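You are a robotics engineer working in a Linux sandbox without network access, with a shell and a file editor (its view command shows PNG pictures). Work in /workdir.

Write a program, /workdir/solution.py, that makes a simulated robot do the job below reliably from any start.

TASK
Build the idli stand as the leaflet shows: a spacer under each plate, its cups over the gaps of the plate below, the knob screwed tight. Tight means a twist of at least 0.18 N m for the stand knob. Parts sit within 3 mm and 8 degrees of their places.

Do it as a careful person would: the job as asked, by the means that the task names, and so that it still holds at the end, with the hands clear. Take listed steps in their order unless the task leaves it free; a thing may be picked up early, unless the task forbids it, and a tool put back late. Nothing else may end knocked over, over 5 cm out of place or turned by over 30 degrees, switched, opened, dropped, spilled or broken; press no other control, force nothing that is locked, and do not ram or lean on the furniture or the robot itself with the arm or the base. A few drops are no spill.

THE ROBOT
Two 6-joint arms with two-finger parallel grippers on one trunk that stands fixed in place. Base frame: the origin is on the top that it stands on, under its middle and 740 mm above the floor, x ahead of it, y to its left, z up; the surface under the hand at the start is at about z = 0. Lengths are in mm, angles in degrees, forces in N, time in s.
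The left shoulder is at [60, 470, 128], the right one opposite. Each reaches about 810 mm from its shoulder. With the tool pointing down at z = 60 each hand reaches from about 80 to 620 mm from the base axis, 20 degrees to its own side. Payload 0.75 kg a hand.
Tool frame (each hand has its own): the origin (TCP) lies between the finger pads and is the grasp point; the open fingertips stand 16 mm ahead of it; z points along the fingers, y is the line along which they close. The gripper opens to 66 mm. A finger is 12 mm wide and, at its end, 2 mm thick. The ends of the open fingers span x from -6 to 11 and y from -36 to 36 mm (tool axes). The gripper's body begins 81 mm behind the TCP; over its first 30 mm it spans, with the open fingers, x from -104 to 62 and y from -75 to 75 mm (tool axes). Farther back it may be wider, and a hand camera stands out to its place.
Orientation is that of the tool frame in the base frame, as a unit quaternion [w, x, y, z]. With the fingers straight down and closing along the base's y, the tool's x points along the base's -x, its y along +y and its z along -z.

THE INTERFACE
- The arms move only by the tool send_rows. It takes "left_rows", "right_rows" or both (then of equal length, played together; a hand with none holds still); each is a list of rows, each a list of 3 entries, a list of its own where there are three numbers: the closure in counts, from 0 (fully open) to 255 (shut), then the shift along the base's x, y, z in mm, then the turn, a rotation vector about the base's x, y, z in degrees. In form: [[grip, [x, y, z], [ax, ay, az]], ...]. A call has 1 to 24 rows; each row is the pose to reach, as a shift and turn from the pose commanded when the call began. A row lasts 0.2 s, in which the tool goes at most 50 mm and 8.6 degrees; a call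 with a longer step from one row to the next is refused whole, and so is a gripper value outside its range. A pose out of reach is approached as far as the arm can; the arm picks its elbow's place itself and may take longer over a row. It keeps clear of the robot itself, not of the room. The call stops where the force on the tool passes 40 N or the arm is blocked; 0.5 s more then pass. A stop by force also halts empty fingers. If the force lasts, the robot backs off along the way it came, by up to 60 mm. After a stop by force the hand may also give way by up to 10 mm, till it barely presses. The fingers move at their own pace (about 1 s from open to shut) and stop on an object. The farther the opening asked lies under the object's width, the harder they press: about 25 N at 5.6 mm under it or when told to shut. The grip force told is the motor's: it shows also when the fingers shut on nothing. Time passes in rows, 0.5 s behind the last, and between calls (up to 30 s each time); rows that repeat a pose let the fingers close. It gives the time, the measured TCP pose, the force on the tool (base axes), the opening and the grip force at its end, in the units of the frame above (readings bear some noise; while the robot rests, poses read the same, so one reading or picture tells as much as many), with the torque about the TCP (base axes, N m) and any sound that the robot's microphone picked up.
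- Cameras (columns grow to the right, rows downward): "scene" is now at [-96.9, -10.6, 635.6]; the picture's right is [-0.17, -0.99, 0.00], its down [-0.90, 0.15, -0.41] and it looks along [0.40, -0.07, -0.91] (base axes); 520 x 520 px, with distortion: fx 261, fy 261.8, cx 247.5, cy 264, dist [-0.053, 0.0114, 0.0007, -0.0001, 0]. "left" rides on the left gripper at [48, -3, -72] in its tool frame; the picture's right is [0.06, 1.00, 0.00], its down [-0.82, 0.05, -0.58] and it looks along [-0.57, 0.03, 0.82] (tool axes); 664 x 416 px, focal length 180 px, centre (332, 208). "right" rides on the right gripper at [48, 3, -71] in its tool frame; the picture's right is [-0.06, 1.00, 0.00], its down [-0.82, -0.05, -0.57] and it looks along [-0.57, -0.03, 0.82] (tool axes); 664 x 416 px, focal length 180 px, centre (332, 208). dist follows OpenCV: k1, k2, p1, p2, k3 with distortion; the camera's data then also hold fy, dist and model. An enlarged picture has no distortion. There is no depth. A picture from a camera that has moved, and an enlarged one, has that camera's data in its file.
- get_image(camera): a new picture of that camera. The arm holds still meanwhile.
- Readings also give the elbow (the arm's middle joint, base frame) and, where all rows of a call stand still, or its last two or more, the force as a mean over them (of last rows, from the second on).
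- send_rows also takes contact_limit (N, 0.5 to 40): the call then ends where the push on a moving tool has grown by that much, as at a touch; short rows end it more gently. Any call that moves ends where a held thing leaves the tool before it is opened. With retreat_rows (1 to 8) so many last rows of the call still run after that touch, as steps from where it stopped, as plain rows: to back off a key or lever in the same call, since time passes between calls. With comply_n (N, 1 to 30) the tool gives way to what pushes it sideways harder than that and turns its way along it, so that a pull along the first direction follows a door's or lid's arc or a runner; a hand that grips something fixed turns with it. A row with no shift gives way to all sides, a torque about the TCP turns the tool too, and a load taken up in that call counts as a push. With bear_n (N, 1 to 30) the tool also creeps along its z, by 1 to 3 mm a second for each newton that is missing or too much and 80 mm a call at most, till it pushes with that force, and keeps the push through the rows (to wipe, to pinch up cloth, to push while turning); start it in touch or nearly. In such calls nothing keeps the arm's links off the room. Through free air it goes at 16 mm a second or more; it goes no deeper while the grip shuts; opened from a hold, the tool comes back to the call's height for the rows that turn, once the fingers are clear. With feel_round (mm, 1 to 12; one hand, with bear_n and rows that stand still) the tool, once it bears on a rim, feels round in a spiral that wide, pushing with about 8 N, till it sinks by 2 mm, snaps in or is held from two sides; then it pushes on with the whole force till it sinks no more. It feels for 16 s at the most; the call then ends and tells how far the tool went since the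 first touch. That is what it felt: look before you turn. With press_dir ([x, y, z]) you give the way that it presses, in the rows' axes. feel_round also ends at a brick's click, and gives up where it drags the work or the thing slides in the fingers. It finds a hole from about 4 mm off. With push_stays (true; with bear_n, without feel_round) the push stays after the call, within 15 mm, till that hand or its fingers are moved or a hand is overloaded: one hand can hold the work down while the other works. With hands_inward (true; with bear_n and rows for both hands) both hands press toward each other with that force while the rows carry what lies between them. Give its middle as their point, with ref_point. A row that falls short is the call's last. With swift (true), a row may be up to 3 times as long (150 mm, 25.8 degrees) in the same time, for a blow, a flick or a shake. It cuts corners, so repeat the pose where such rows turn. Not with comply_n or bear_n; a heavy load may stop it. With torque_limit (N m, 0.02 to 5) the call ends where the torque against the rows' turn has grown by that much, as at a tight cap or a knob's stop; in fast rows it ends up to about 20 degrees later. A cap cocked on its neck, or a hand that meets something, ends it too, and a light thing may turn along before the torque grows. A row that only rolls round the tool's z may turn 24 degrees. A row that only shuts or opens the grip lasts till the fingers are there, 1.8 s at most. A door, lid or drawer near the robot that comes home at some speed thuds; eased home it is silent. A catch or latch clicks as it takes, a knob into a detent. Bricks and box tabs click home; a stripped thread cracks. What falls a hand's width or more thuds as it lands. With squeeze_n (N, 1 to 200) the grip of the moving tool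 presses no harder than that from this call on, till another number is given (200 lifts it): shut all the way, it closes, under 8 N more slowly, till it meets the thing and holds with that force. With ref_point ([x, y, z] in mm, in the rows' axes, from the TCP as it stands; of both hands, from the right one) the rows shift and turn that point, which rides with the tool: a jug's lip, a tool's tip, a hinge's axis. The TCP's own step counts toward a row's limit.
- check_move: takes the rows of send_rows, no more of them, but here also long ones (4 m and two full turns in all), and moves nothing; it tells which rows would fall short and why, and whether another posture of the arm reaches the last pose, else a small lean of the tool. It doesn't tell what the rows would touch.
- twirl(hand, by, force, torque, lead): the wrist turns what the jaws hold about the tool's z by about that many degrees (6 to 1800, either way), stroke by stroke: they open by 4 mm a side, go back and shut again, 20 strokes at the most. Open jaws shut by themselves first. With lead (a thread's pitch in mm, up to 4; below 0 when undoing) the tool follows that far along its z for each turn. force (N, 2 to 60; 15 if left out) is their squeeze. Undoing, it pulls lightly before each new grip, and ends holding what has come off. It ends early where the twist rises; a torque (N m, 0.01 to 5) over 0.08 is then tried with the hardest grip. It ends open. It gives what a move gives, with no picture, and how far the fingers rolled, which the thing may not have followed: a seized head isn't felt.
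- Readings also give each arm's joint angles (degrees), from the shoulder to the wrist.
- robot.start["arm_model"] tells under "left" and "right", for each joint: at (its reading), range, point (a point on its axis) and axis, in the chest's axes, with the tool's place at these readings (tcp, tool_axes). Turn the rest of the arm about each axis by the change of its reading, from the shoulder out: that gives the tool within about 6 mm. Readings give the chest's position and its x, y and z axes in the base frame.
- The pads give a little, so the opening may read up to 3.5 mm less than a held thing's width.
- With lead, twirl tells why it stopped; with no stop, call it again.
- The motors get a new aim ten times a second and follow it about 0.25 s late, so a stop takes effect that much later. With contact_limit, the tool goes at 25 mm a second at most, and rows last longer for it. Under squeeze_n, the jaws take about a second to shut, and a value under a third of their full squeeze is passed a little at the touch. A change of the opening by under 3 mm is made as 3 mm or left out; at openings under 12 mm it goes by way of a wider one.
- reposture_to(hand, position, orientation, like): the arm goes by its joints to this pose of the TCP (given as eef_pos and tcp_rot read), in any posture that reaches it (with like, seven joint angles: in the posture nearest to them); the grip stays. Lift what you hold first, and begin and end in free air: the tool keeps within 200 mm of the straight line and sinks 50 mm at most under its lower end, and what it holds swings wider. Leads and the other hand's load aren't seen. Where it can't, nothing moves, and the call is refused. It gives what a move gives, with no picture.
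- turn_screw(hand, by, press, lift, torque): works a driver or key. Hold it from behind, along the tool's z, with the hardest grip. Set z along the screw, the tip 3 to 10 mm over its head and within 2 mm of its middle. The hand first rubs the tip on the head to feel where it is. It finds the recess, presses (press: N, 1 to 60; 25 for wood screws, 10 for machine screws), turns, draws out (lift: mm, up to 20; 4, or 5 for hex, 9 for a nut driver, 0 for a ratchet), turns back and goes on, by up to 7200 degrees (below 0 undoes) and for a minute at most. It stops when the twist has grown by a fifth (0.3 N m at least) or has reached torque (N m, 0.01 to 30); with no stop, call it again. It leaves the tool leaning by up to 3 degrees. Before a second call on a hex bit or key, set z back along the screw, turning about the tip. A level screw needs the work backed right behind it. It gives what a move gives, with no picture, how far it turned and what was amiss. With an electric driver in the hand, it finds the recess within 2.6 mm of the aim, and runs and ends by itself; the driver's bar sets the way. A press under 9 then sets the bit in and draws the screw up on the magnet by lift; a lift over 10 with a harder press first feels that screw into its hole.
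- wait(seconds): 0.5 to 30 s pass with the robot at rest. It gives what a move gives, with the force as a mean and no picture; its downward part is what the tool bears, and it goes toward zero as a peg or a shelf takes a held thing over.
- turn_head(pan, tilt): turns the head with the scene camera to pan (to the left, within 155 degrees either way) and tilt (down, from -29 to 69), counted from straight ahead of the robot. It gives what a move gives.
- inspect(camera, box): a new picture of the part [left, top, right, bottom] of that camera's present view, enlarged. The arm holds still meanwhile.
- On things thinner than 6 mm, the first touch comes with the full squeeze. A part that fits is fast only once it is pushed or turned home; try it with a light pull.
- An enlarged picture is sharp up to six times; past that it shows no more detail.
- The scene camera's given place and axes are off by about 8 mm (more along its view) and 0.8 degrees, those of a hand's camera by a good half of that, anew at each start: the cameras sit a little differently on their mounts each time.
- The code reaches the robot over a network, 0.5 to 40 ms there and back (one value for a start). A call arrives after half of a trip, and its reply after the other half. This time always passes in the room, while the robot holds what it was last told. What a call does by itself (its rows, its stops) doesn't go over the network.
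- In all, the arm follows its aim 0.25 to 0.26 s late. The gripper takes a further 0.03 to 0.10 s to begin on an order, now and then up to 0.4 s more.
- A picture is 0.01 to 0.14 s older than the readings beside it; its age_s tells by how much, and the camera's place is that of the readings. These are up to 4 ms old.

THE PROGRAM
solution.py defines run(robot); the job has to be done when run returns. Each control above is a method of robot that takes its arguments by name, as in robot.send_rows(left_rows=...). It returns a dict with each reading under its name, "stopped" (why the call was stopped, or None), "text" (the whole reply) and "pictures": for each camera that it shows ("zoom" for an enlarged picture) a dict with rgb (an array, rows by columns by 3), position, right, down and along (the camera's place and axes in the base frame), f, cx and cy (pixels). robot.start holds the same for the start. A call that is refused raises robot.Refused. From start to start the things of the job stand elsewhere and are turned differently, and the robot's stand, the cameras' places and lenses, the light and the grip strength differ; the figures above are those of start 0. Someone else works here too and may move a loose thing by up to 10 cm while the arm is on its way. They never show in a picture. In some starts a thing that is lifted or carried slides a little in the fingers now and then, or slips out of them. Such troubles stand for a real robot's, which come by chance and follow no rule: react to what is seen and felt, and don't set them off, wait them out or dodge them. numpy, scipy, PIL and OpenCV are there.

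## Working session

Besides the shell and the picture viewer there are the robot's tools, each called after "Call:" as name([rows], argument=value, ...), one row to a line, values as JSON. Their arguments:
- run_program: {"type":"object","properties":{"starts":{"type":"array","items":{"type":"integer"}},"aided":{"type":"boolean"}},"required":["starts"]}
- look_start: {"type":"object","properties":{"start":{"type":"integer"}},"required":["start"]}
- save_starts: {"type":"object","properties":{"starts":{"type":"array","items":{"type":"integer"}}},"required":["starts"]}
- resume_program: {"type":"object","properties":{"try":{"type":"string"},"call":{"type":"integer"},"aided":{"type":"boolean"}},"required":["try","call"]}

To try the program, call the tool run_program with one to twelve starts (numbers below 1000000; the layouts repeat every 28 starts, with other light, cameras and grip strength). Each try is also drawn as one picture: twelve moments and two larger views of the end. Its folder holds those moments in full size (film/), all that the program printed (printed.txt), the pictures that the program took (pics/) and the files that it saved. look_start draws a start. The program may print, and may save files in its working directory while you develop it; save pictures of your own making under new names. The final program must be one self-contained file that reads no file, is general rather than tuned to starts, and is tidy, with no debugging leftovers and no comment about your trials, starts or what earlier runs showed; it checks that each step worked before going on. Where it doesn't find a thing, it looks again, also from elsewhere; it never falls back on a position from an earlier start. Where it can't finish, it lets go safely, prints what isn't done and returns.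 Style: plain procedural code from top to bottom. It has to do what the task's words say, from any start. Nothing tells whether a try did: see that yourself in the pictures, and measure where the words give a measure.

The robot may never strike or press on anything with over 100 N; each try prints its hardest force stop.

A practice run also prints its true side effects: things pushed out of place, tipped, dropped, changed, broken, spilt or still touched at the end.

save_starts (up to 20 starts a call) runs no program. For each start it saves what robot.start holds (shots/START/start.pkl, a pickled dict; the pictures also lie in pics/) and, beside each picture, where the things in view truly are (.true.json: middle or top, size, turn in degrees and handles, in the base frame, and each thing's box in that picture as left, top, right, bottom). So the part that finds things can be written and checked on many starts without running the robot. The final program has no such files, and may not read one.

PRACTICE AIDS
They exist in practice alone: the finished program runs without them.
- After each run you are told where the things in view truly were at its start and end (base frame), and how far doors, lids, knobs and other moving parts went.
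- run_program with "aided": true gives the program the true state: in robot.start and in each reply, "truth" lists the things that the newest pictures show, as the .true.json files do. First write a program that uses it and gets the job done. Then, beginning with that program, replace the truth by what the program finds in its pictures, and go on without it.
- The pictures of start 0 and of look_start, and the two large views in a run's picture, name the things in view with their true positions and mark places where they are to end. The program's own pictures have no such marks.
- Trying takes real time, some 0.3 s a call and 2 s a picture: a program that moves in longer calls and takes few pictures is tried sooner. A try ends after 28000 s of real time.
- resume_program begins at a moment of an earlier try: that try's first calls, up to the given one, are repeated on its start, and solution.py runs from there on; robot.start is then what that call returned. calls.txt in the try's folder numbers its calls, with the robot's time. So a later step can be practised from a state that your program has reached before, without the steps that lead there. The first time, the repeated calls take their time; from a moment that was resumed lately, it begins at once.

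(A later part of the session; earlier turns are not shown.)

```bash
cd /workdir && cat dev/p6_look.py dev/p7_plan.py
```

```text
# ---------------------------------------------------------------- looking

def zoom(robot, camera, lens, pose, centre, radius):
    """An enlarged view of the ball round centre, for a camera at pose."""
    local = apply(inverse(pose), centre)
    flat = local[:2] / max(local[2], 1)
    square = min(flat @ flat, 3.0)
    k1, k2 = lens.get("dist", (0, 0))[:2]
    middle = np.array([lens["cx"], lens["cy"]]) + lens["f"] * flat * (1 + k1 * square + k2 * square ** 2)
    size = np.array(lens["rgb"].shape[1::-1])
    half = lens["f"] * radius / max(local[2], 1) * np.sqrt(1 + flat ** 2)
    span = size * np.clip((2 * half / size).max(), 1 / 6, 1)
    corner = np.clip(middle - span / 2, 0, size - span)
    reply = robot.inspect(camera=camera, box=[int(round(v)) for v in (*corner, *(corner + span))])
    view = make_view(reply["pictures"]["zoom"])
    view["pose"] = pose
    return view


def scene_view(job, centre, radius):
    return zoom(job["robot"], "scene", job["lens"], job["eye"], centre, radius)


def hand_view(arm, centre, radius):
    return zoom(arm["robot"], arm["hand"], arm["lens"], tool_pose(arm) @ arm["mount"], centre, radius)


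def sight(finder, view, guess, **search):
    """Fit a thing in a view; the fit's "place" is its pose in the room."""
    fit = finder(view, inverse(view["pose"]) @ guess, **search)
    keep(finder, view, guess, search, fit)  #dbg
    if fit:
        fit["place"] = view["pose"] @ fit["pose"]
    return fit


def tilt_of(pose):
    return angle_between(pose[:3, 2], UP)


def levelled(pose):
    return upright(pose[:3, 3], yaw_of(pose))


def find_mount(arm):
    """Tell the hand camera's place on the tool from the open fingertips."""
    for radius in (42, 60, 100):
        view = hand_view(arm, apply(tool_pose(arm), [3, 0, 10]), radius)
        fit = find_fingers(view, inverse(arm["mount"]))
        if fit:
            arm["mount"] = arm["first mount"] = inverse(fit["pose"])
            return
    raise Trouble(f"the {arm['hand']} camera doesn't show the fingers")


def calibrate(arm, plate_seen, plate):
    """Add a sighting of a plate that stands at a known pose, and fit the arm's errors anew."""
    arm["sightings"].append((arm["joints"], plate_seen, plate))

    def adopt(errors):
        arm["offsets"], arm["shift"] = errors[:6], errors[6:9]
        arm["mount"] = frame(turn(errors[9:])) @ arm["first mount"]

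    def misfit(errors):
        adopt(errors)
        misses = [difference(pose_at(arm, joints) @ arm["mount"] @ seen, known) / np.repeat([1.0, 0.3], 3)
                  for joints, seen, known in arm["sightings"]]
        return np.r_[np.ravel(misses), errors / [2, 2, 2, 4, 4, 5, 10, 10, 3, 0.5, 0.5, 0.5]]

    arm["errors"] = least_squares(misfit, arm.get("errors", np.zeros(12)), loss="soft_l1", f_scale=2).x
    adopt(arm["errors"])
    print("  calib", arm["hand"], arm["errors"].round(1), (misfit(arm["errors"])[:-12].reshape(-1, 6) * np.repeat([1.0, 0.3], 3))[-1].round(2))  #dbg


def plate_from_scene(job, guess, **search):
    spread = search.get("spread", 12)
    return sight(find_plate, scene_view(job, guess[:3, 3], PLATE_RADIUS + 4 + spread), guess, **search)


def plate_from_hand(arm, guess, **search):
    spread = search.get("spread", 12)
    return sight(find_plate, hand_view(arm, guess[:3, 3], PLATE_RADIUS + spread), guess, **search)


def scene_map(job):
    return table_map([scene_view(job, [x, y, 0], 195) for x in (130, 470) for y in (-340, 0, 340)])


def shadow_of(eye, place, radius):
    """The map's cells that a level disc hides from a camera at eye."""
    stretch = (eye[2] - PLATE_REST) / max(eye[2] - place[2], 20)
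    return np.linalg.norm(MAP_POINTS - (eye + stretch * (place - eye)), axis=-1) < radius * stretch


def top_plate(job):
    """Pose of the plate that lies uppermost on the stand."""
    return job["stand"] @ upright(job["plates"] * STOREY * UP, 45 * job["plates"])


def rod_tip(job):
    return job["stand"][:3, 3] + ROD_TOP * UP


def set_scene_camera(job):
    """Level the scene camera by the plates, and tell the base from the loose ones."""
    for pan, tilt in ((0, 63), (0, 55), (8, 68), (-8, 60)):
        job["robot"].turn_head(pan=pan, tilt=tilt)
        job["lens"] = job["robot"].get_image(camera="scene")["pictures"]["scene"]
        job["eye"] = make_view(job["lens"])["told"]
        places = []
        for place in rims_on_map(scene_map(job)):
            fit = plate_from_scene(job, upright(place), spread=24, yaw_spread=44)
            if fit and fit["holes"] >= 7 and all(distance(fit["place"][:3, 3], p[:3, 3]) > 100 for p in places):
                places.append(fit["place"])
            if len(places) == 4:
                eye = job["eye"][:3, 3]
                level = frame(position=eye) @ frame(align(unit(sum(p[:3, 2] for p in places)), UP)) @ frame(position=-eye)
                places = sorted((level @ place for place in places), key=lambda place: place[2, 3])
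                lift = (PLATE_REST - np.mean([place[2, 3] for place in places[:3]])) * UP
                job["eye"] = shifted(level @ job["eye"], lift)
                job["stand"] = levelled(shifted(places[3], lift))
                print("level", [(shifted(p, lift)[:3, 3].round(1).tolist(), round(tilt_of(p), 2)) for p in places])  #dbg
                return
    raise Trouble("the base and the three plates weren't found")


def stand_guesses(job, plates):
    """Where the top of the stand may be with so many plates on it: as last seen, else wherever a rim shows."""
    top = upright(job["stand"][:3, 3] + plates * STOREY * UP, yaw_of(job["stand"]) + 45 * plates)
    yield top
    chart = table_map([scene_view(job, top[:3, 3], 230)], top[2, 3])
    for place in [place for place in rims_on_map(chart) if distance(place, top[:3, 3]) < 150][:2]:
        yield upright([place[0], place[1], top[2, 3]])


def find_stand(job, *counts):
    """Measure the stand anew; counts are the numbers of plates that may be on it, the likeliest first."""
    for guesses in zip(*(stand_guesses(job, count) for count in counts)):
        for guess in guesses:
            fit = plate_from_scene(job, guess, yaw_spread=44, depth=0.03)
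            if not fit:
                continue
            top = fit["place"]
            storeys = (top[2, 3] - BASE_REST) / STOREY
            print("  stand", top[:3, 3].round(1), round(yaw_of(top) % 90, 1), round(tilt_of(top), 2), fit["holes"], round(fit["score"], 2))  #dbg
            if round(storeys) in counts and abs(storeys - round(storeys)) < 0.13 and tilt_of(top) < 3:
                job["plates"] = round(storeys)
                yaw = yaw_of(top) - 45 * job["plates"]
                job["stand"] = upright(top[:3, 3] - job["plates"] * STOREY * UP, yaw)
                return
    raise Trouble("the stand wasn't found upright")


def spacer_shows(job):
    """Whether the rod comes out of a spacer rather than out of the top plate's bare hub."""
    seat = shifted(top_plate(job), HUB_TOP * UP)
    view = scene_view(job, seat[:3, 3], 30)
    hub, spacer = (bore_contrast(view, inverse(view["pose"]) @ shifted(seat, rise * UP))
                   for rise in (0, SPACER_HEIGHT))
    keep(find_spacer, view, seat, {}, None)  #dbg
    print("  spacer shows", round(hub, 2), round(spacer, 2))  #dbg
    return spacer > hub


def knob_gap(job):
    """How far the knob stands over its seat, or None where it isn't on the rod."""
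    seat = shifted(job["stand"], KNOB_SEAT * UP)
    view = scene_view(job, apply(seat, 20 * UP), 40)
    pose = inverse(view["pose"]) @ seat
    gaps, sides = np.mgrid[-6:14:0.5, -2:3].reshape(2, -1, 1)
    shifts = gaps * pose[:3, 2] + sides * unit(np.cross(pose[:3, 3], pose[:3, 2]))
    contrasts = outline_contrast(view, pose, knob_edges(pose), shifts)
    keep(find_knob, view, seat, {"gap": 1}, None)  #dbg
    print("  knob gap", gaps[contrasts.argmax(), 0], contrasts.max().round(2))  #dbg
    return gaps[contrasts.argmax(), 0] if contrasts.max() > 0.25 else None


def knob_is_down(job):
    gap = knob_gap(job)
    return gap is not None and gap < 1


def missing(job, kind):
    """How many loose things of a kind are yet to be found."""
    wanted = {"plate": 3 - job["plates"], "spacer": 3 - job["spacers"], "knob": int(job["knob"] == "loose")}
    return wanted[kind] - sum(thing["kind"] == kind for thing in job["things"])


def is_new(job, kind, place):
    apart = 100 if kind == "plate" else 22
    return missing(job, kind) > 0 and all(
        distance(place, thing["pose"][:3, 3]) > apart for thing in job["things"] if thing["kind"] == kind)


def spot_things(job, chart, eye, confirm):
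    """Note the loose things on a map that was taken from eye; gives the cells that are hidden.

    confirm(kind, guess) looks closer and gives the thing's pose, or None where it isn't one.
    """
    top = top_plate(job)[:3, 3]
    hidden = (MAP_POINTS[..., 0] > 680) | (abs(MAP_POINTS[..., 1]) > 560)
    for height in np.arange(10, ROD_TOP + BASE_REST + 10, 5):
        hidden |= shadow_of(eye, [top[0], top[1], height], PLATE_RADIUS + 5 if height < top[2] + 6 else 12)

    def note(kind, place):
        pose = confirm(kind, upright(place)) if is_new(job, kind, place) else None
        if pose is not None and is_new(job, kind, pose[:3, 3]):
            job["things"].append({"kind": kind, "pose": pose})

    for place in rims_on_map(chart):
        if distance(place, top) > 120:
            note("plate", place)
    for thing in job["things"]:
        if thing["kind"] == "plate":
            hidden |= shadow_of(eye, thing["pose"][:3, 3], PLATE_RADIUS + 5)
    for kind, place in specks_on_map(chart, hidden):
        height = SPACER_HEIGHT if kind == "spacer" else 0.65 * KNOB_HEIGHT
        note(kind, eye + (place - eye) * (eye[2] - height) / (eye[2] - place[2]) - height * UP)
    return hidden


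def survey(job):
    """Find the loose things and the leaflet with the scene camera."""
    def confirm(kind, guess):
        if kind == "plate":
            fit = plate_from_scene(job, guess, yaw_spread=44, depth=0.03)
            return fit and fit["place"]
        return guess if all(distance(guess[:3, 3], place) > 12 for place in job["empty places"]) else None

    chart, eye = scene_map(job), job["eye"][:3, 3]
    earlier, job["things"] = job["things"], []
    hidden = spot_things(job, chart, eye, confirm)
    for thing in earlier:
        place = thing["pose"][:3, 3]
        if thing["kind"] != "plate" and on_map(hidden, place) and is_new(job, thing["kind"], place):
            job["things"].append(thing)
    foot = leaflet_on_map(chart)
    if foot is not None and "leaflet" not in job:
        job["leaflet"] = eye + (foot - eye) * eye[2] / (eye[2] - PLATE_REST)
    print("survey", [(t["kind"][0], t["pose"][:2, 3].round().tolist()) for t in job["things"]], job.get("leaflet", np.zeros((2, 3)))[:, :2].round().tolist())  #dbg

# ---------------------------------------------------------------- choosing how to reach

def both_sides(points):
    return np.array([[x, side * y, z] for x, y, z in points for side in (-1, 1)], float)


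FINGER_POINTS = both_sides([(-5, 37, 16), (11, 37, 16), (-12, 48, -25), (20, 48, -25)])
BODY_POINTS = both_sides([(-18, 58, -55), (25, 58, -55), (66, 22, -58), (-104, 30, -81), (-70, 30, -81),
                          (62, 35, -81), (-35, 75, -81), (35, 75, -81), (0, 75, -81), (-104, 30, -135),
                          (75, 35, -135), (-35, 75, -115), (35, 75, -115), (-50, 40, -200), (50, 40, -200)])
HAND_POINTS = np.vstack([FINGER_POINTS, BODY_POINTS])
SIZES = {"plate": (PLATE_RADIUS, PLATE_REST + HUB_TOP), "spacer": (SPACER_RADIUS, SPACER_HEIGHT),
         "knob": (KNOB_RADIUS, KNOB_HEIGHT)}
RESTS = {"plate": PLATE_REST, "spacer": 0.0, "knob": 0.0, "base": BASE_REST}
LEANS = (0, 8, -8, 15, -15, 22, -22, 30, -30)


def obstacles(job, but=None, stand=True):
    """What stands on the table, as upright cylinders: x, y, radius, top."""
    columns = [(0, 0, 58, 60), (-15, 0, 50, 700)] + [(*arm["shoulder"][:2], 125, 90) for arm in job["arms"]]
    columns += [(*thing["pose"][:2, 3], *SIZES[thing["kind"]]) for thing in job["things"] if thing is not but]
    if stand:
        x, y, top = top_plate(job)[:3, 3]
        columns += [(x, y, PLATE_RADIUS, top + 3), (x, y, HUB_RADIUS, rod_tip(job)[2])]
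    return np.array(columns, float)


def clearance(job, points, columns):
    """The least gap between the points and the columns or the leaflet."""
    beside = np.linalg.norm(points[:, None, :2] - columns[:, :2], axis=2) - columns[:, 2]
    gap = np.maximum(beside, points[:, 2:] - columns[:, 3]).min()
    if "leaflet" in job:
        left, right = job["leaflet"]
        along = unit(left - right)
        behind = (points - right) @ np.cross(along, UP)
        aside = abs((points - (left + right) / 2) @ along) - distance(left, right) / 2
        slope = np.radians(LEAFLET_LEAN)
        before = points[:, 2] * np.sin(slope) - behind * np.cos(slope)
        gap = min(gap, np.maximum.reduce([before, aside, points[:, 2] - LEAFLET_HEIGHT]).min())
    return gap


def strain(arm, pose, leeway=0.0):
    """How awkward a pose is for the arm; infinite where it can't be reached."""
    waist, shoulder, elbow, _, wrist, _ = joints_for(arm, pose)
    inward = -arm["side"] * waist
    roll = abs(wrap(yaw_of(pose @ frame(about_y(180))) - waist))
    beyond = max(inward - WAIST_LIMIT, -60 - inward, shoulder - 79, elbow - 160, (14 - elbow) / 8,
                 15 - wrist, (wrist - 123) / 2, (roll - 86) / 20)
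    if beyond > leeway:
        return np.inf
    return (max(inward - 71, 0) / 4) ** 2 + (max(40 - elbow, 0) / 20) ** 2 + (max(wrist - 116, 0) / 7) ** 2 + (roll / 80) ** 2


def cost_of(job, arm, pose, columns, rise):
    """How awkward it is to come down to a pose from rise mm above it."""
    cost = max(strain(arm, pose), strain(arm, shifted(pose, rise * UP)))
    if np.isfinite(cost):
        gap = min(clearance(job, apply(pose, HAND_POINTS), columns), apply(pose, BODY_POINTS)[:, 2].min())
        cost += (max(30 - gap, 0) / 10) ** 2 if gap > 5 else np.inf
    return cost


def grip_point(kind, lean):
    """The tool's pose in the frame of an upright part that it grips with this lean."""
    pose = tool_at([0, 0, 0], 0, lean)
    between = np.array([0 if kind == "knob" else (TIP_NEAR + TIP_FAR) / 2, 0, TIP_AHEAD - 6])
    tips = apply(pose, np.array([[TIP_NEAR, 0, TIP_AHEAD], [TIP_FAR, 0, TIP_AHEAD]]) - between)
    lowest = {"plate": 2.0, "spacer": 3.0, "knob": KNOB_NECK - 1, "base": ROD_TOP - 22}[kind]
    return shifted(pose, (lowest - tips[:, 2].min()) * UP - pose[:3, :3] @ between)


def gripping(kind, place, course, lean):
    return upright(place, course) @ grip_point(kind, lean)


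def courses(arm, place):
    return bearing(arm, place) + np.arange(-90, 91, 10)


def easiest_grip(job, thing, columns, stops):
    """The easiest grip on a thing that is to pass these stops (place, turn), or None."""
    plans = [{"arm": arm, "lean": lean, "course": course, "thing": thing}
             for arm in job["arms"] for lean in LEANS for course in courses(arm, stops[0][0])]
    for plan in plans:
        poses = [gripping(thing["kind"], place, plan["course"] + angle, plan["lean"]) for place, angle in stops]
        plan["cost"] = (plan["lean"] / 18) ** 2 + sum(cost_of(job, plan["arm"], pose, columns, 60) for pose in poses)
    best = min(plans, key=lambda plan: plan["cost"])
    return best if np.isfinite(best["cost"]) else None


def plan_transfer(job, thing, goal, goal_yaw=None, onto_rod=True):
    """The easiest way to take a thing to goal: its cost, arm, lean and both courses."""
    kind, place = thing["kind"], thing["pose"][:3, 3]
    at_pick, at_goal = obstacles(job, thing), obstacles(job, thing, stand=not onto_rod)
    best = {"cost": np.inf}
    for arm in job["arms"]:
        for lean in LEANS:
            def cost(where, course, columns):
                pose = gripping(kind, where, course, lean)
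                return cost_of(job, arm, pose, columns, max(CARRY_HEIGHT - where[2], 0))

            ends = [(cost(goal, course, at_goal), course) for course in courses(arm, goal)]
            if min(ends)[0] + (lean / 18) ** 2 >= best["cost"]:
                continue
            for course in courses(arm, place):
                pick = cost(place, course, at_pick) + (lean / 18) ** 2
                if pick >= best["cost"]:
                    continue
                if goal_yaw is not None:
                    turned = wrap(course + goal_yaw - yaw_of(thing["pose"]) - bearing(arm, goal), 90)
                    ends = [(cost(goal, end, at_goal), end) for end in bearing(arm, goal) + turned + [-90, 0, 90]]
                if pick + min(ends)[0] < best["cost"]:
                    best = {"cost": pick + min(ends)[0], "arm": arm, "lean": lean, "course": course,
                            "end course": min(ends)[1], "thing": thing, "goal": goal}
    return best if np.isfinite(best["cost"]) else None


def plan_feed(job, thing):
    yaw = yaw_of(top_plate(job)) + 45 if thing["kind"] == "plate" else None
    return plan_transfer(job, thing, rod_tip(job), yaw)


def room_at(job, place, radius, columns):
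    """The gap round a thing of this radius that is put on the table at place."""
    return clearance(job, np.array([[place[0], place[1], 0.0]]), columns) - radius


def plan_relay(job, thing):
    """A way to take a thing to a free spot from which it can be taken to the rod, or None."""
    kind, columns = thing["kind"], obstacles(job, thing)

    def awkward(spot):
        return sum(min(9, *(strain(arm, gripping(kind, spot, bearing(arm, spot), lean)) + lean / 30
                            for lean in (0, 15, 30))) for arm in job["arms"])

    spots = [np.array([x, y, RESTS[kind]]) for x in range(190, 520, 40) for y in range(-320, 321, 40)]
    spots = [spot for spot in spots if room_at(job, spot, SIZES[kind][0], columns) > (15 if kind == "plate" else 50)]
    for spot in sorted(spots, key=awkward)[:25]:
        plan = plan_transfer(job, thing, spot, onto_rod=False)
        if plan:
            moved = {"kind": kind, "pose": upright(spot, yaw_of(thing["pose"]) + plan["end course"] - plan["course"])}
            if plan_feed(dict(job, things=[other for other in job["things"] if other is not thing]), moved):
                return plan
    return None


def screwing_pose(arm, stand, course=None):
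    """The tool upright over the stand's rod, with the knob's head between the fingers."""
    place = stand + (KNOB_SEAT + KNOB_NECK + 1 + TIP_AHEAD) * UP
    return tool_at(place, bearing(arm, place) if course is None else course)


def screwing_strain(arm, stand):
    return strain(arm, screwing_pose(arm, stand))


def plan_shift(job, blocked=()):
    """A short way to bring the base where a hand can turn the knob and can fetch one of the blocked things."""
    rod = {"kind": "base", "pose": shifted(job["stand"], (10 if job["plates"] == 3 else 0) * UP)}
    place, columns = job["stand"][:3, 3], obstacles(job, stand=False)
    for length in (10, 20, 30, 45, 60, 80, 100, 130, 160):
        options = []
        for shift in (length * heading(angle) for angle in range(0, 360, 20)):
            gap = room_at(job, place + shift, PLATE_RADIUS, columns)
            awkward = min(screwing_strain(arm, place + shift) for arm in job["arms"])
            apart = max((distance(place + shift, thing["pose"][:3, 3]) for thing in blocked), default=0)
            if gap > 6 and awkward < 0.6:
                options.append((awkward + 5 / gap - apart / 30, shift))
        for _, shift in sorted(options, key=lambda option: option[0])[:3]:
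            after = dict(job, stand=shifted(job["stand"], shift))
            feeds = [plan_feed(after, thing) for thing in blocked]
            if not blocked or any(feed and feed["cost"] < 8 for feed in feeds):
                plan = easiest_grip(job, rod, columns, [(rod["pose"][:3, 3] + step, 0) for step in (0, shift)])
                if plan:
                    return dict(plan, shift=shift)
    return None
```

```bash
cd /workdir && cat dev/p8_handle.py dev/p9_job.py; cat dev/debug.py; cat brief.sh
```

```text
# ---------------------------------------------------------------- handling the parts

FINDERS = {"spacer": find_spacer, "knob": find_knob}
GRIP_WIDTHS = {"plate": 2 * HUB_RADIUS, "spacer": 2 * SPACER_RADIUS, "knob": 2 * KNOB_RADIUS, "base": 2 * ROD_RADIUS}
UNDERSIDES = {"plate": HUB_BOTTOM, "spacer": 0.0, "knob": 0.0}
FED = 5.3                   # a part that sinks so far below the rod's tip is on the rod


def viewpoint(job, arm, place, away, lean, roll):
    """A pose that points the tool at place, as near as may be to this lean and roll."""
    columns = obstacles(job)
    options = []
    for its_lean in LEANS:
        for course in courses(arm, place):
            pose = tool_at(place, course, its_lean) @ frame(position=-away * UP)
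            cost = cost_of(job, arm, pose, columns, 0)
            wish = ((its_lean - lean) / 15) ** 2 + ((course - bearing(arm, place) - roll) / 40) ** 2
            options.append((3 * cost + wish, pose))
    cost, pose = min(options, key=lambda option: option[0])
    return pose if np.isfinite(cost) else None


def learn_arm(job, arm):
    """Look at plates from several poses to learn where the hand truly goes."""
    find_mount(arm)
    plates = sorted((thing["pose"] for thing in job["things"] if thing["kind"] == "plate"),
                    key=lambda pose: distance(pose[:3, 3], arm["shoulder"]))
    own = [pose for pose in plates if pose[1, 3] * arm["side"] > 0] or plates[:1]
    tour = [(own[0], 230, 0, 0), (job["stand"], 230, 15, 0), (own[-1], 130, 22, 45), (own[0], 120, -15, -45),
            (job["stand"], 240, 25, -30), (own[0], 200, 10, 30)]
    for plate, away, lean, roll in tour:
        pose = viewpoint(job, arm, plate[:3, 3], away, lean, roll)
        if pose is None or len(arm["sightings"]) >= 4:
            continue
        travel(arm, pose, 235)
        search = {"spread": 24, "lean": 3} if arm["sightings"] else {"spread": 50, "lean": 6, "yaw_spread": 16, "depth": 0.12}
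        fit = plate_from_hand(arm, plate, **search)
        if not fit or fit["holes"] < 6:
            continue
        now = plate_from_scene(job, plate, spread=6, yaw_spread=4, depth=0)
        if now and distance(now["place"][:3, 3], plate[:3, 3]) < 3:
            calibrate(arm, fit["pose"], levelled(plate))
    if len(arm["sightings"]) < 2:
        raise Trouble(f"the {arm['hand']} camera didn't find the plates")
    park(arm)


def look_elsewhere(job):
    """Look for missing things with the hands' cameras: behind the stand, then all over the table."""
    stand = job["stand"][:3, 3] * [1, 1, 0]
    behind = stand + 140 * unit((stand - job["eye"][:3, 3]) * [1, 1, 0])
    for arm in sorted(job["arms"], key=lambda arm: distance(arm["shoulder"], behind)):
        for place in [behind] + [np.array([x, y * arm["side"], 0]) for x, y in ((430, 300), (260, 130), (110, 220))]:
            wanted = any(missing(job, kind) > 0 for kind in SIZES)
            pose = viewpoint(job, arm, place, 250, 0, 0) if wanted else None
            if pose is not None:
                travel(arm, pose, 235)
                view = hand_view(arm, place, 200)
                keep(find_knob, view, np.eye(4), {}, None)  #dbg
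                spot_things(job, table_map([view]), view["pose"][:3, 3],
                            lambda kind, guess: part_from_hand(arm, kind, guess, 14, yaw_spread=44))
                print("elsewhere", arm["hand"], place.round(), [(t["kind"][0], t["pose"][:2, 3].round().tolist()) for t in job["things"]])  #dbg
        park(arm)


def part_from_hand(arm, kind, guess, spread, yaw_spread=12, drops=(0,)):
    """The pose of a part near guess, or lower by one of the drops, as the hand's camera shows it; or None."""
    if kind in FINDERS:
        view = hand_view(arm, apply(guess, SIZES[kind][1] / 2 * UP), 1.5 * SIZES[kind][0] + spread)
        finder, search = FINDERS[kind], {"spread": spread}
    else:
        view = hand_view(arm, guess[:3, 3], PLATE_RADIUS + spread)
        finder, search = find_plate, {"spread": spread, "yaw_spread": yaw_spread}
    best, pose = 0, None
    for drop in drops:
        fit = sight(finder, view, shifted(guess, -drop * UP), **search)
        if fit and fit["score"] > 1.08 * best:
            best, pose = fit["score"], fit["place"]
    if pose is not None and kind in FINDERS:
        return frame(align(guess[:3, 2], pose[:3, 2]) @ guess[:3, :3], pose[:3, 3])
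    return pose


def holds(arm):
    load = arm["load"]
    return bool(load) and -6 < arm["width"] - GRIP_WIDTHS[load["kind"]] < 3


def load_pose(arm):
    return tool_pose(arm) @ arm["load"]["held"]


def look_at_load(arm):
    """Measure how the held part sits between the fingers; gives by how much that has changed."""
    load = arm["load"]
    for spread, yaw_spread in ((5, 12), (14, 32)):
        pose = part_from_hand(arm, load["kind"], load_pose(arm), spread, yaw_spread, (0, 5, 10)) if holds(arm) else None
        if pose is not None:
            change = difference(pose, load_pose(arm))
            load["held"] = inverse(tool_pose(arm)) @ pose
            print("  held", load["kind"], arm["width"], change.round(2))  #dbg
            return change
    raise Trouble(f"the {load['kind']} doesn't show between the fingers")


def take(job, plan, lift=25):
    """Pick up the plan's thing."""
    arm, thing, kind = plan["arm"], plan["thing"], plan["thing"]["kind"]
    place = thing["pose"][:3, 3] * ([1, 1, 0] if kind in FINDERS else 1)
    stack = inverse(thing["pose"]) @ top_plate(job) if kind == "base" else np.eye(4)
    arm["grip"] = OPEN
    for rise, spread in ((75, 16), (24, 7)):
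        travel(arm, shifted(gripping(kind, place, plan["course"], plan["lean"]), rise * UP))
        pose = part_from_hand(arm, kind, upright(place, yaw_of(thing["pose"])) @ stack, spread)
        if pose is None:
            job["empty places"].append(place)
            raise Trouble(f"the {kind} isn't where it was seen")
        thing["pose"] = pose = pose @ inverse(stack)
        print("  saw", kind, (pose[:3, 3] - place).round(2), round(tilt_of(pose), 2))  #dbg
        eye = (tool_pose(arm) @ arm["mount"])[:3, 3]
        height = np.clip(pose[2, 3], -3, 3) / 2 if kind in FINDERS else pose[2, 3]
        place = eye + (pose[:3, 3] - eye) * (eye[2] - height) / (eye[2] - pose[2, 3])
    grasp = gripping(kind, place, plan["course"], plan["lean"])
    move(arm, shifted(grasp, 7 * UP), speed=60)
    settle(arm, grasp, 1.0 if kind == "knob" else 1.6, 1.0)
    home = upright(place, yaw_of(thing["pose"]))
    arm["load"] = {"kind": kind, "home": home, "held": inverse(tool_pose(arm)) @ home}
    set_grip(arm, SHUT)
    if not holds(arm):
        raise Trouble(f"the fingers missed the {kind}")
    move(arm, shifted(tool_pose(arm), lift * UP), speed=60)


def let_go(arm):
    """Open the fingers and rise straight up."""
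    set_grip(arm, grip_for(arm["width"] + 24))
    arm["load"] = None
    pose = tool_pose(arm)
    move(arm, shifted(pose, 20 * UP), at_height(pose, max(pose[2, 3] + 25, 205)), speed=120)


def set_down(arm, place):
    """Put the held part on the table at a pose."""
    target = place @ inverse(arm["load"]["held"])
    travel(arm, shifted(target, 12 * UP))
    move(arm, shifted(target, -1.5 * UP), speed=25, touching=True)
    let_go(arm)


def end_yaw(plan):
    """The held part's yaw when the tool has the plan's last course."""
    load = plan["arm"]["load"]
    return yaw_of(gripping(load["kind"], [0, 0, 0], plan["end course"], plan["lean"]) @ load["held"])


def tip_for(job, arm):
    """The rod's tip, measured in the same frame as the held part."""
    if arm["load"]["kind"] == "plate":
        fit = plate_from_scene(job, load_pose(arm), spread=8, yaw_spread=4, depth=0.03)
        if not fit:
            return rod_tip(job)
        print("  scene-arm", difference(fit["place"], load_pose(arm)).round(2), fit["holes"], round(fit["score"], 2))  #dbg
        return rod_tip(job) + load_pose(arm)[:3, 3] - fit["place"][:3, 3]
    fit = plate_from_hand(arm, top_plate(job), spread=10, yaw_spread=8, depth=0.03)
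    if not fit:
        raise Trouble("the stand isn't where it was seen")
    tip = apply(fit["place"], (ROD_TOP - job["plates"] * STOREY) * UP)
    print("  rod", (tip - rod_tip(job)).round(2), round(tilt_of(fit["place"]), 2), fit["holes"], round(fit["score"], 2))  #dbg
    return tip


def tool_over(arm, tip, yaw, gap):
    """The tool's pose that has the held part's underside gap mm over the rod's tip."""
    load = arm["load"]
    return upright(tip + (gap - UNDERSIDES[load["kind"]]) * UP, yaw) @ inverse(load["held"])


def feed_onto_rod(job, arm, yaw):
    """Bring the held part's bore over the rod and feed it on; gives the place of the rod's tip."""
    hover = tool_over(arm, rod_tip(job), yaw, 20)
    travel(arm, hover, max(205, hover[2, 3]))
    for attempt in range(7):
        look_at_load(arm)
        tip = tip_for(job, arm) + (1.5 * heading(137 * attempt) if attempt > 1 else 0)
        if not np.isfinite(strain(arm, tool_over(arm, tip, yaw, 11), 1.0)):
            break
        move(arm, tool_over(arm, tip, yaw, 11), speed=40)
        settle(arm, tool_over(arm, tip, yaw, 5), 1.0, 2.5)
        for depth in (9, 15):
            move(arm, tool_over(arm, tip, yaw, -depth), speed=20, touching=True)
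            sunk = miss(arm, tool_over(arm, tip, yaw, 0))[2]
            print("  fed", depth, miss(arm, tool_over(arm, tip, yaw, 0)).round(2))  #dbg
            if not 1.5 < sunk < FED + 1:
                break
        if sunk > FED:
            change = np.zeros(6) if arm["load"]["kind"] == "knob" else look_at_load(arm)
            if sunk - change[2] > FED - 1 and np.hypot(*change[3:5]) < 5:
                return tip
        move(arm, shifted(tool_pose(arm), 22 * UP), speed=40, touching=True)
    raise Trouble(f"the {arm['load']['kind']} doesn't go onto the rod")


def slide_home(job, arm, tip, yaw):
    """Lower the held part along the rod, as far as the gripper's body lets it, and let go."""
    load = arm["load"]
    seat = job["plates"] * STOREY + HUB_TOP + (SPACER_HEIGHT if load["kind"] == "plate" else 0)
    room = 72 + np.linalg.norm(load["held"][:3, 3]) - UNDERSIDES[load["kind"]]
    end = tool_over(arm, tip, yaw, -min(ROD_TOP - seat - 1.5, room))
    move(arm, end, speed=45, touching=True)
    print("  down", miss(arm, end).round(2))  #dbg
    let_go(arm)


# ---------------------------------------------------------------- screwing the knob

STROKE = 155.0              # the wrist rolls from so far back to so far ahead
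DOWN_FORCES = (15, 20, 10, 24)      # too little lets the stand turn on the table, too much lets the fingers slip
TIGHT, TIGHT_ENOUGH = 0.27, 0.22    # N m beyond what the wrist and the running thread take


def grip_knob(job, arm):
    """Centre the open fingers on the rod and shut them on the knob."""
    fit = plate_from_hand(arm, top_plate(job), spread=12, yaw_spread=16, depth=0.03)
    if not fit:
        raise Trouble("the stand isn't where it was seen")
    place = apply(fit["place"], (ROD_TOP - 3 * STOREY) * UP) - ROD_TOP * UP
    print("  axis", (place - job["stand"][:3, 3]).round(1), wrap(yaw_of(fit["place"]) - yaw_of(top_plate(job)), 90).round(1), fit["holes"], "tcp", (tool_pose(arm)[:3, 3] - place).round(1))  #dbg
    job["stand"] = upright(place, yaw_of(fit["place"]) - 3 * 45)
    target = screwing_pose(arm, place, yaw_of(tool_pose(arm) @ frame(about_y(180))))
    if tool_pose(arm)[2, 3] > target[2, 3] + 10:
        move(arm, at_height(target, tool_pose(arm)[2, 3]), shifted(target, 6 * UP), speed=60)
    settle(arm, target, 0.8, 2.0)
    set_grip(arm, SHUT)
    if abs(arm["width"] - GRIP_WIDTHS["knob"]) > 4:
        raise Trouble("the fingers missed the knob")


def spin_knob(arm, idle_twists):
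    """One brisk stroke, which notes the twist of the running thread; True where the knob got snug."""
    while arm["joints"][5] < STROKE - 2:
        stopped = roll(arm, min(STROKE - arm["joints"][5], 170), 9, torque_limit=0.1)
        print("  roll", arm["joints"][5].round(), arm["twist"], arm["push"], stopped and stopped[:70])  #dbg
        if stopped or arm["twist"] > np.median(idle_twists) + 0.08:
            return True
        idle_twists.append(arm["twist"])
    return False


def tighten_knob(arm, idle):
    """Turn in small steps till the knob is tight or the twist stops growing; gives the twist reached."""
    twists, levels = [0.0, 0.0], [0.0]
    while levels[-1] < TIGHT and (len(levels) < 8 or max(levels[-4:]) > max(levels[:-4]) + 0.015):
        roll(arm, 3, 3)
        twists.append(arm["twist"] - idle)
        levels.append(np.mean(twists[-3:]))
        print("  step", arm["joints"][5].round(), arm["twist"], arm["push"], round(idle, 2))  #dbg
    print("  twist", round(max(levels), 3), len(levels) - 1)  #dbg
    return max(levels)


def screw_knob(job):
    arm = min(job["arms"], key=lambda arm: strain(arm, screwing_pose(arm, job["stand"][:3, 3]), 1.5))
    over = shifted(screwing_pose(arm, job["stand"][:3, 3]), 35 * UP)
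    if not np.isfinite(strain(arm, over, 1.5)):
        raise Trouble("neither hand reaches the knob from straight above")
    snug, idle_twists, twists = knob_is_down(job), [0.06], []
    arm["grip"] = OPEN
    travel(arm, over, over[2, 3])
    for _ in range(20):
        roll(arm, (-30 if snug else -STROKE) - arm["joints"][5], 22)
        grip_knob(job, arm)
        press(arm, DOWN_FORCES[len(twists)])
        print("  press", arm["push"], arm["width"], arm["time"])  #dbg
        if snug:
            twist = tighten_knob(arm, np.median(idle_twists))
            snug = twist > 0.08
            if snug:
                twists.append(twist)
        else:
            snug = spin_knob(arm, idle_twists)
        press(arm, 3)
        set_grip(arm, grip_for(54))
        if max(twists, default=0) > TIGHT or len(twists) == len(DOWN_FORCES):
            break
    let_go(arm)
    park(arm)
    find_stand(job, 3)
    if max(twists, default=0) < TIGHT_ENOUGH or not knob_is_down(job):
        raise Trouble("the knob isn't tight on its seat")
    job["knob"] = "tight"


# ---------------------------------------------------------------- the job

def loose(job, kind):
    """The loose things of a kind, those next to the stand first."""
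    return sorted((thing for thing in job["things"] if thing["kind"] == kind),
                  key=lambda thing: distance(thing["pose"][:3, 3], rod_tip(job)))


def forget(job, thing):
    job["things"] = [other for other in job["things"] if other is not thing]


def shift_base(job, plan):
    arm, shift = plan["arm"], plan["shift"]
    print("shift", arm["hand"], plan["lean"], round(plan["course"]), shift.round(), round(plan["cost"], 1))  #dbg
    take(job, plan)
    set_down(arm, shifted(arm["load"]["home"], shift))
    job["stand"] = shifted(job["stand"], shift)
    park(arm)
    find_stand(job, job["plates"])


def relay(job, plan):
    """Move a part to where it can be taken to the rod."""
    arm, kind = plan["arm"], plan["thing"]["kind"]
    print("relay", kind, arm["hand"], plan["lean"], round(plan["course"]), round(plan["end course"]), plan["goal"], round(plan["cost"], 1))  #dbg
    forget(job, plan["thing"])
    take(job, plan)
    look_at_load(arm)
    pose = upright(plan["goal"], end_yaw(plan))
    set_down(arm, pose)
    job["things"].append({"kind": kind, "pose": pose})
    park(arm)


def add_part(job, plan):
    """Put the next spacer or plate, or the knob, on the rod and see that it sits there."""
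    arm, kind = plan["arm"], plan["thing"]["kind"]
    print(kind, arm["hand"], plan["lean"], round(plan["course"]), round(plan["end course"]), round(plan["cost"], 1), "t", arm["time"], "call", job["robot"].count)  #dbg
    forget(job, plan["thing"])
    take(job, plan)
    if kind == "plate":
        look_at_load(arm)
        find_stand(job, job["plates"])
        yaw = end_yaw(plan) + wrap(yaw_of(top_plate(job)) + 45 - end_yaw(plan), 90)
    else:
        yaw = end_yaw(plan)
    slide_home(job, arm, feed_onto_rod(job, arm, yaw), yaw)
    park(arm)
    before = progress(job)
    check_stand(job, job["plates"] + (kind == "plate"))
    if progress(job) == before:
        raise Trouble(f"the {kind} doesn't show on the stand")


def straighten_plate(job):
    """Lift the top plate a little on the rod and turn it so that its cups lie over the gaps."""
    thing, askew = {"kind": "plate", "pose": top_plate(job)}, job["askew"]
    place, columns = thing["pose"][:3, 3], obstacles(job, stand=False)
    plan = easiest_grip(job, thing, columns, [(place, 0), (place, -askew)])
    if not plan:
        raise Trouble("neither hand can turn the top plate")
    print("straighten", round(askew, 1), plan["arm"]["hand"], plan["lean"], round(plan["course"]), round(plan["cost"], 1))  #dbg
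    arm = plan["arm"]
    take(job, plan, 6)
    target = upright(arm["load"]["home"][:3, 3], yaw_of(arm["load"]["home"]) - askew) @ inverse(arm["load"]["held"])
    move(arm, shifted(target, 6 * UP), target, speed=40, touching=True)
    let_go(arm)
    park(arm)
    check_stand(job, job["plates"])


def progress(job):
    return job["plates"], job["spacers"], job["knob"]


def check_stand(job, *counts):
    """See where the stand is and what is on it."""
    before, plates = job["stand"], job["plates"]
    find_stand(job, *counts)
    if distance(before[:3, 3], job["stand"][:3, 3]) < 8 and (job["plates"] > plates or job["askew"]):
        askew = wrap(job["askew"] + yaw_of(job["stand"]) - yaw_of(before), 90)
        job["askew"] = askew if abs(askew) > 4.5 else 0.0
        print("  askew", round(askew, 1))  #dbg
    if job["plates"] == 3:
        job["knob"] = "loose" if knob_gap(job) is None else "on"
    elif job["spacers"] == job["plates"] and spacer_shows(job):
        job["spacers"] += 1


def take_stock(job):
    """Find everything, at the start and after any trouble."""
    for arm in job["arms"]:
        park(arm)
    if "stand" in job:
        check_stand(job, *range(job["plates"], job["spacers"] + 1))
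    else:
        set_scene_camera(job)
    survey(job)
    for arm in job["arms"]:
        if len(arm["sightings"]) < 2:
            learn_arm(job, arm)
    look_elsewhere(job)


def next_step(job):
    if job["askew"]:
        return straighten_plate(job)
    if job["knob"] == "on":
        return screw_knob(job)
    awkward = min(screwing_strain(arm, job["stand"][:3, 3]) for arm in job["arms"])
    plan = plan_shift(job) if awkward > (3 if job["plates"] else 1) else None
    if plan:
        return shift_base(job, plan)
    kind = "knob" if job["plates"] == 3 else "plate" if job["spacers"] > job["plates"] else "spacer"
    for planner, act in ((plan_feed, add_part), (plan_relay, relay)):
        for thing in loose(job, kind):
            plan = planner(job, thing)
            if plan:
                return act(job, plan)
    plan = plan_shift(job, loose(job, kind)) if loose(job, kind) else None
    if not plan:
        raise Trouble(f"no {kind} was found within reach")
    return shift_base(job, plan)


def free_hands(job):
    """Put back what a hand holds, and open the fingers."""
    for arm in job["arms"]:
        try:
            if holds(arm):
                set_down(arm, arm["load"]["home"])
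            elif arm["grip"] == SHUT:
                let_go(arm)
        except (Trouble, job["robot"].Refused) as trouble:
            print(f"While letting go: {trouble}")


def run(robot):
    robot = Counted(robot)  #dbg
    job = {"robot": robot, "arms": [make_arm(robot, hand) for hand in ("left", "right")],
           "plates": 0, "spacers": 0, "knob": "loose", "things": [], "empty places": [], "askew": 0.0}
    work(job)


def work(job):
    robot = job["robot"]
    for _ in range(12):
        try:
            take_stock(job)
            while job["knob"] != "tight":
                checkpoint(job, f"c{robot.count}")  #dbg
                next_step(job)
            print("The stand is built and its knob is tight.")
            return
        except (Trouble, robot.Refused) as trouble:
            print(f"Trouble: {trouble}")
            free_hands(job)
            checkpoint(job, f"t{robot.count}")  #dbg
    print(f"Not done: {job['spacers']} of 3 spacers and {job['plates']} of 3 plates are on, "
          f"and the knob is {'not tight' if job['knob'] == 'on' else 'not on'}.")
import pickle, time
np.set_printoptions(suppress=True, linewidth=170)
KEPT = [0]
import builtins
def print(*a):
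    with open("log.txt", "a") as f: builtins.print(*a, file=f)
    if str(a[0]).startswith(("Trouble", "The stand", "Not done", "While", "relay", "shift", "straighten", "STOPPED")): builtins.print(*[str(x)[:110] for x in a])
def keep(finder, view, guess, search, fit):
    KEPT[0] += 1
    name = f"k{KEPT[0]:03d}_{finder.__name__[5:]}"
    pickle.dump(dict(view={k: (v.astype(np.uint8) if k == "rgb" else v) for k, v in view.items() if isinstance(k, str)}, guess=guess, search=search, fit=fit), open(name + ".pkl", "wb"))
    print("    ", name, fit and (round(fit["score"], 2), fit.get("holes")))
LOG = []
def checkpoint(job, name):
    strip = lambda d: {k: v for k, v in d.items() if k != "robot"}
    pickle.dump(dict(strip(job), arms=[strip(a) for a in job["arms"]]), open(name + ".job", "wb"))
    print("CHECKPOINT", name, "call", job["robot"].count)
def restore(robot, path):
    job = pickle.load(open(path, "rb")); job["robot"] = robot
    for a in job["arms"]: a["robot"] = robot
    return job
class Counted:
    def __init__(self, robot): self.robot = robot; self.count = 0; self.truth = None
    def __getattr__(self, name):
        thing = getattr(self.robot, name)
        if name in ("start", "Refused"): return thing
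        def call(**k):
            self.count += 1
            reply = thing(**k)
            if reply.get("truth"): self.truth = [(t["name"][-5:], t["centre"] if "plate" not in t["name"] else t["centre"][2], t["yaw"], t["tilt"]) for t in reply["truth"] if "leaf" not in t["name"] and "spacer" not in t["name"]]
            return reply
        return call
#!/bin/bash
# brief.sh runs/NNN*: condensed log
for d in "$@"; do echo "=== $d"; grep -E "^(spacer|plate|knob|shift|Trouble|While|STOPPED|OUT|The stand|Not done|Traceback|[A-Za-z]*Error|survey|relay|elsewhere|straighten)|askew|  twist|fed|spacer shows|knob gap" $d/log.txt | cut -c1-170; done
```

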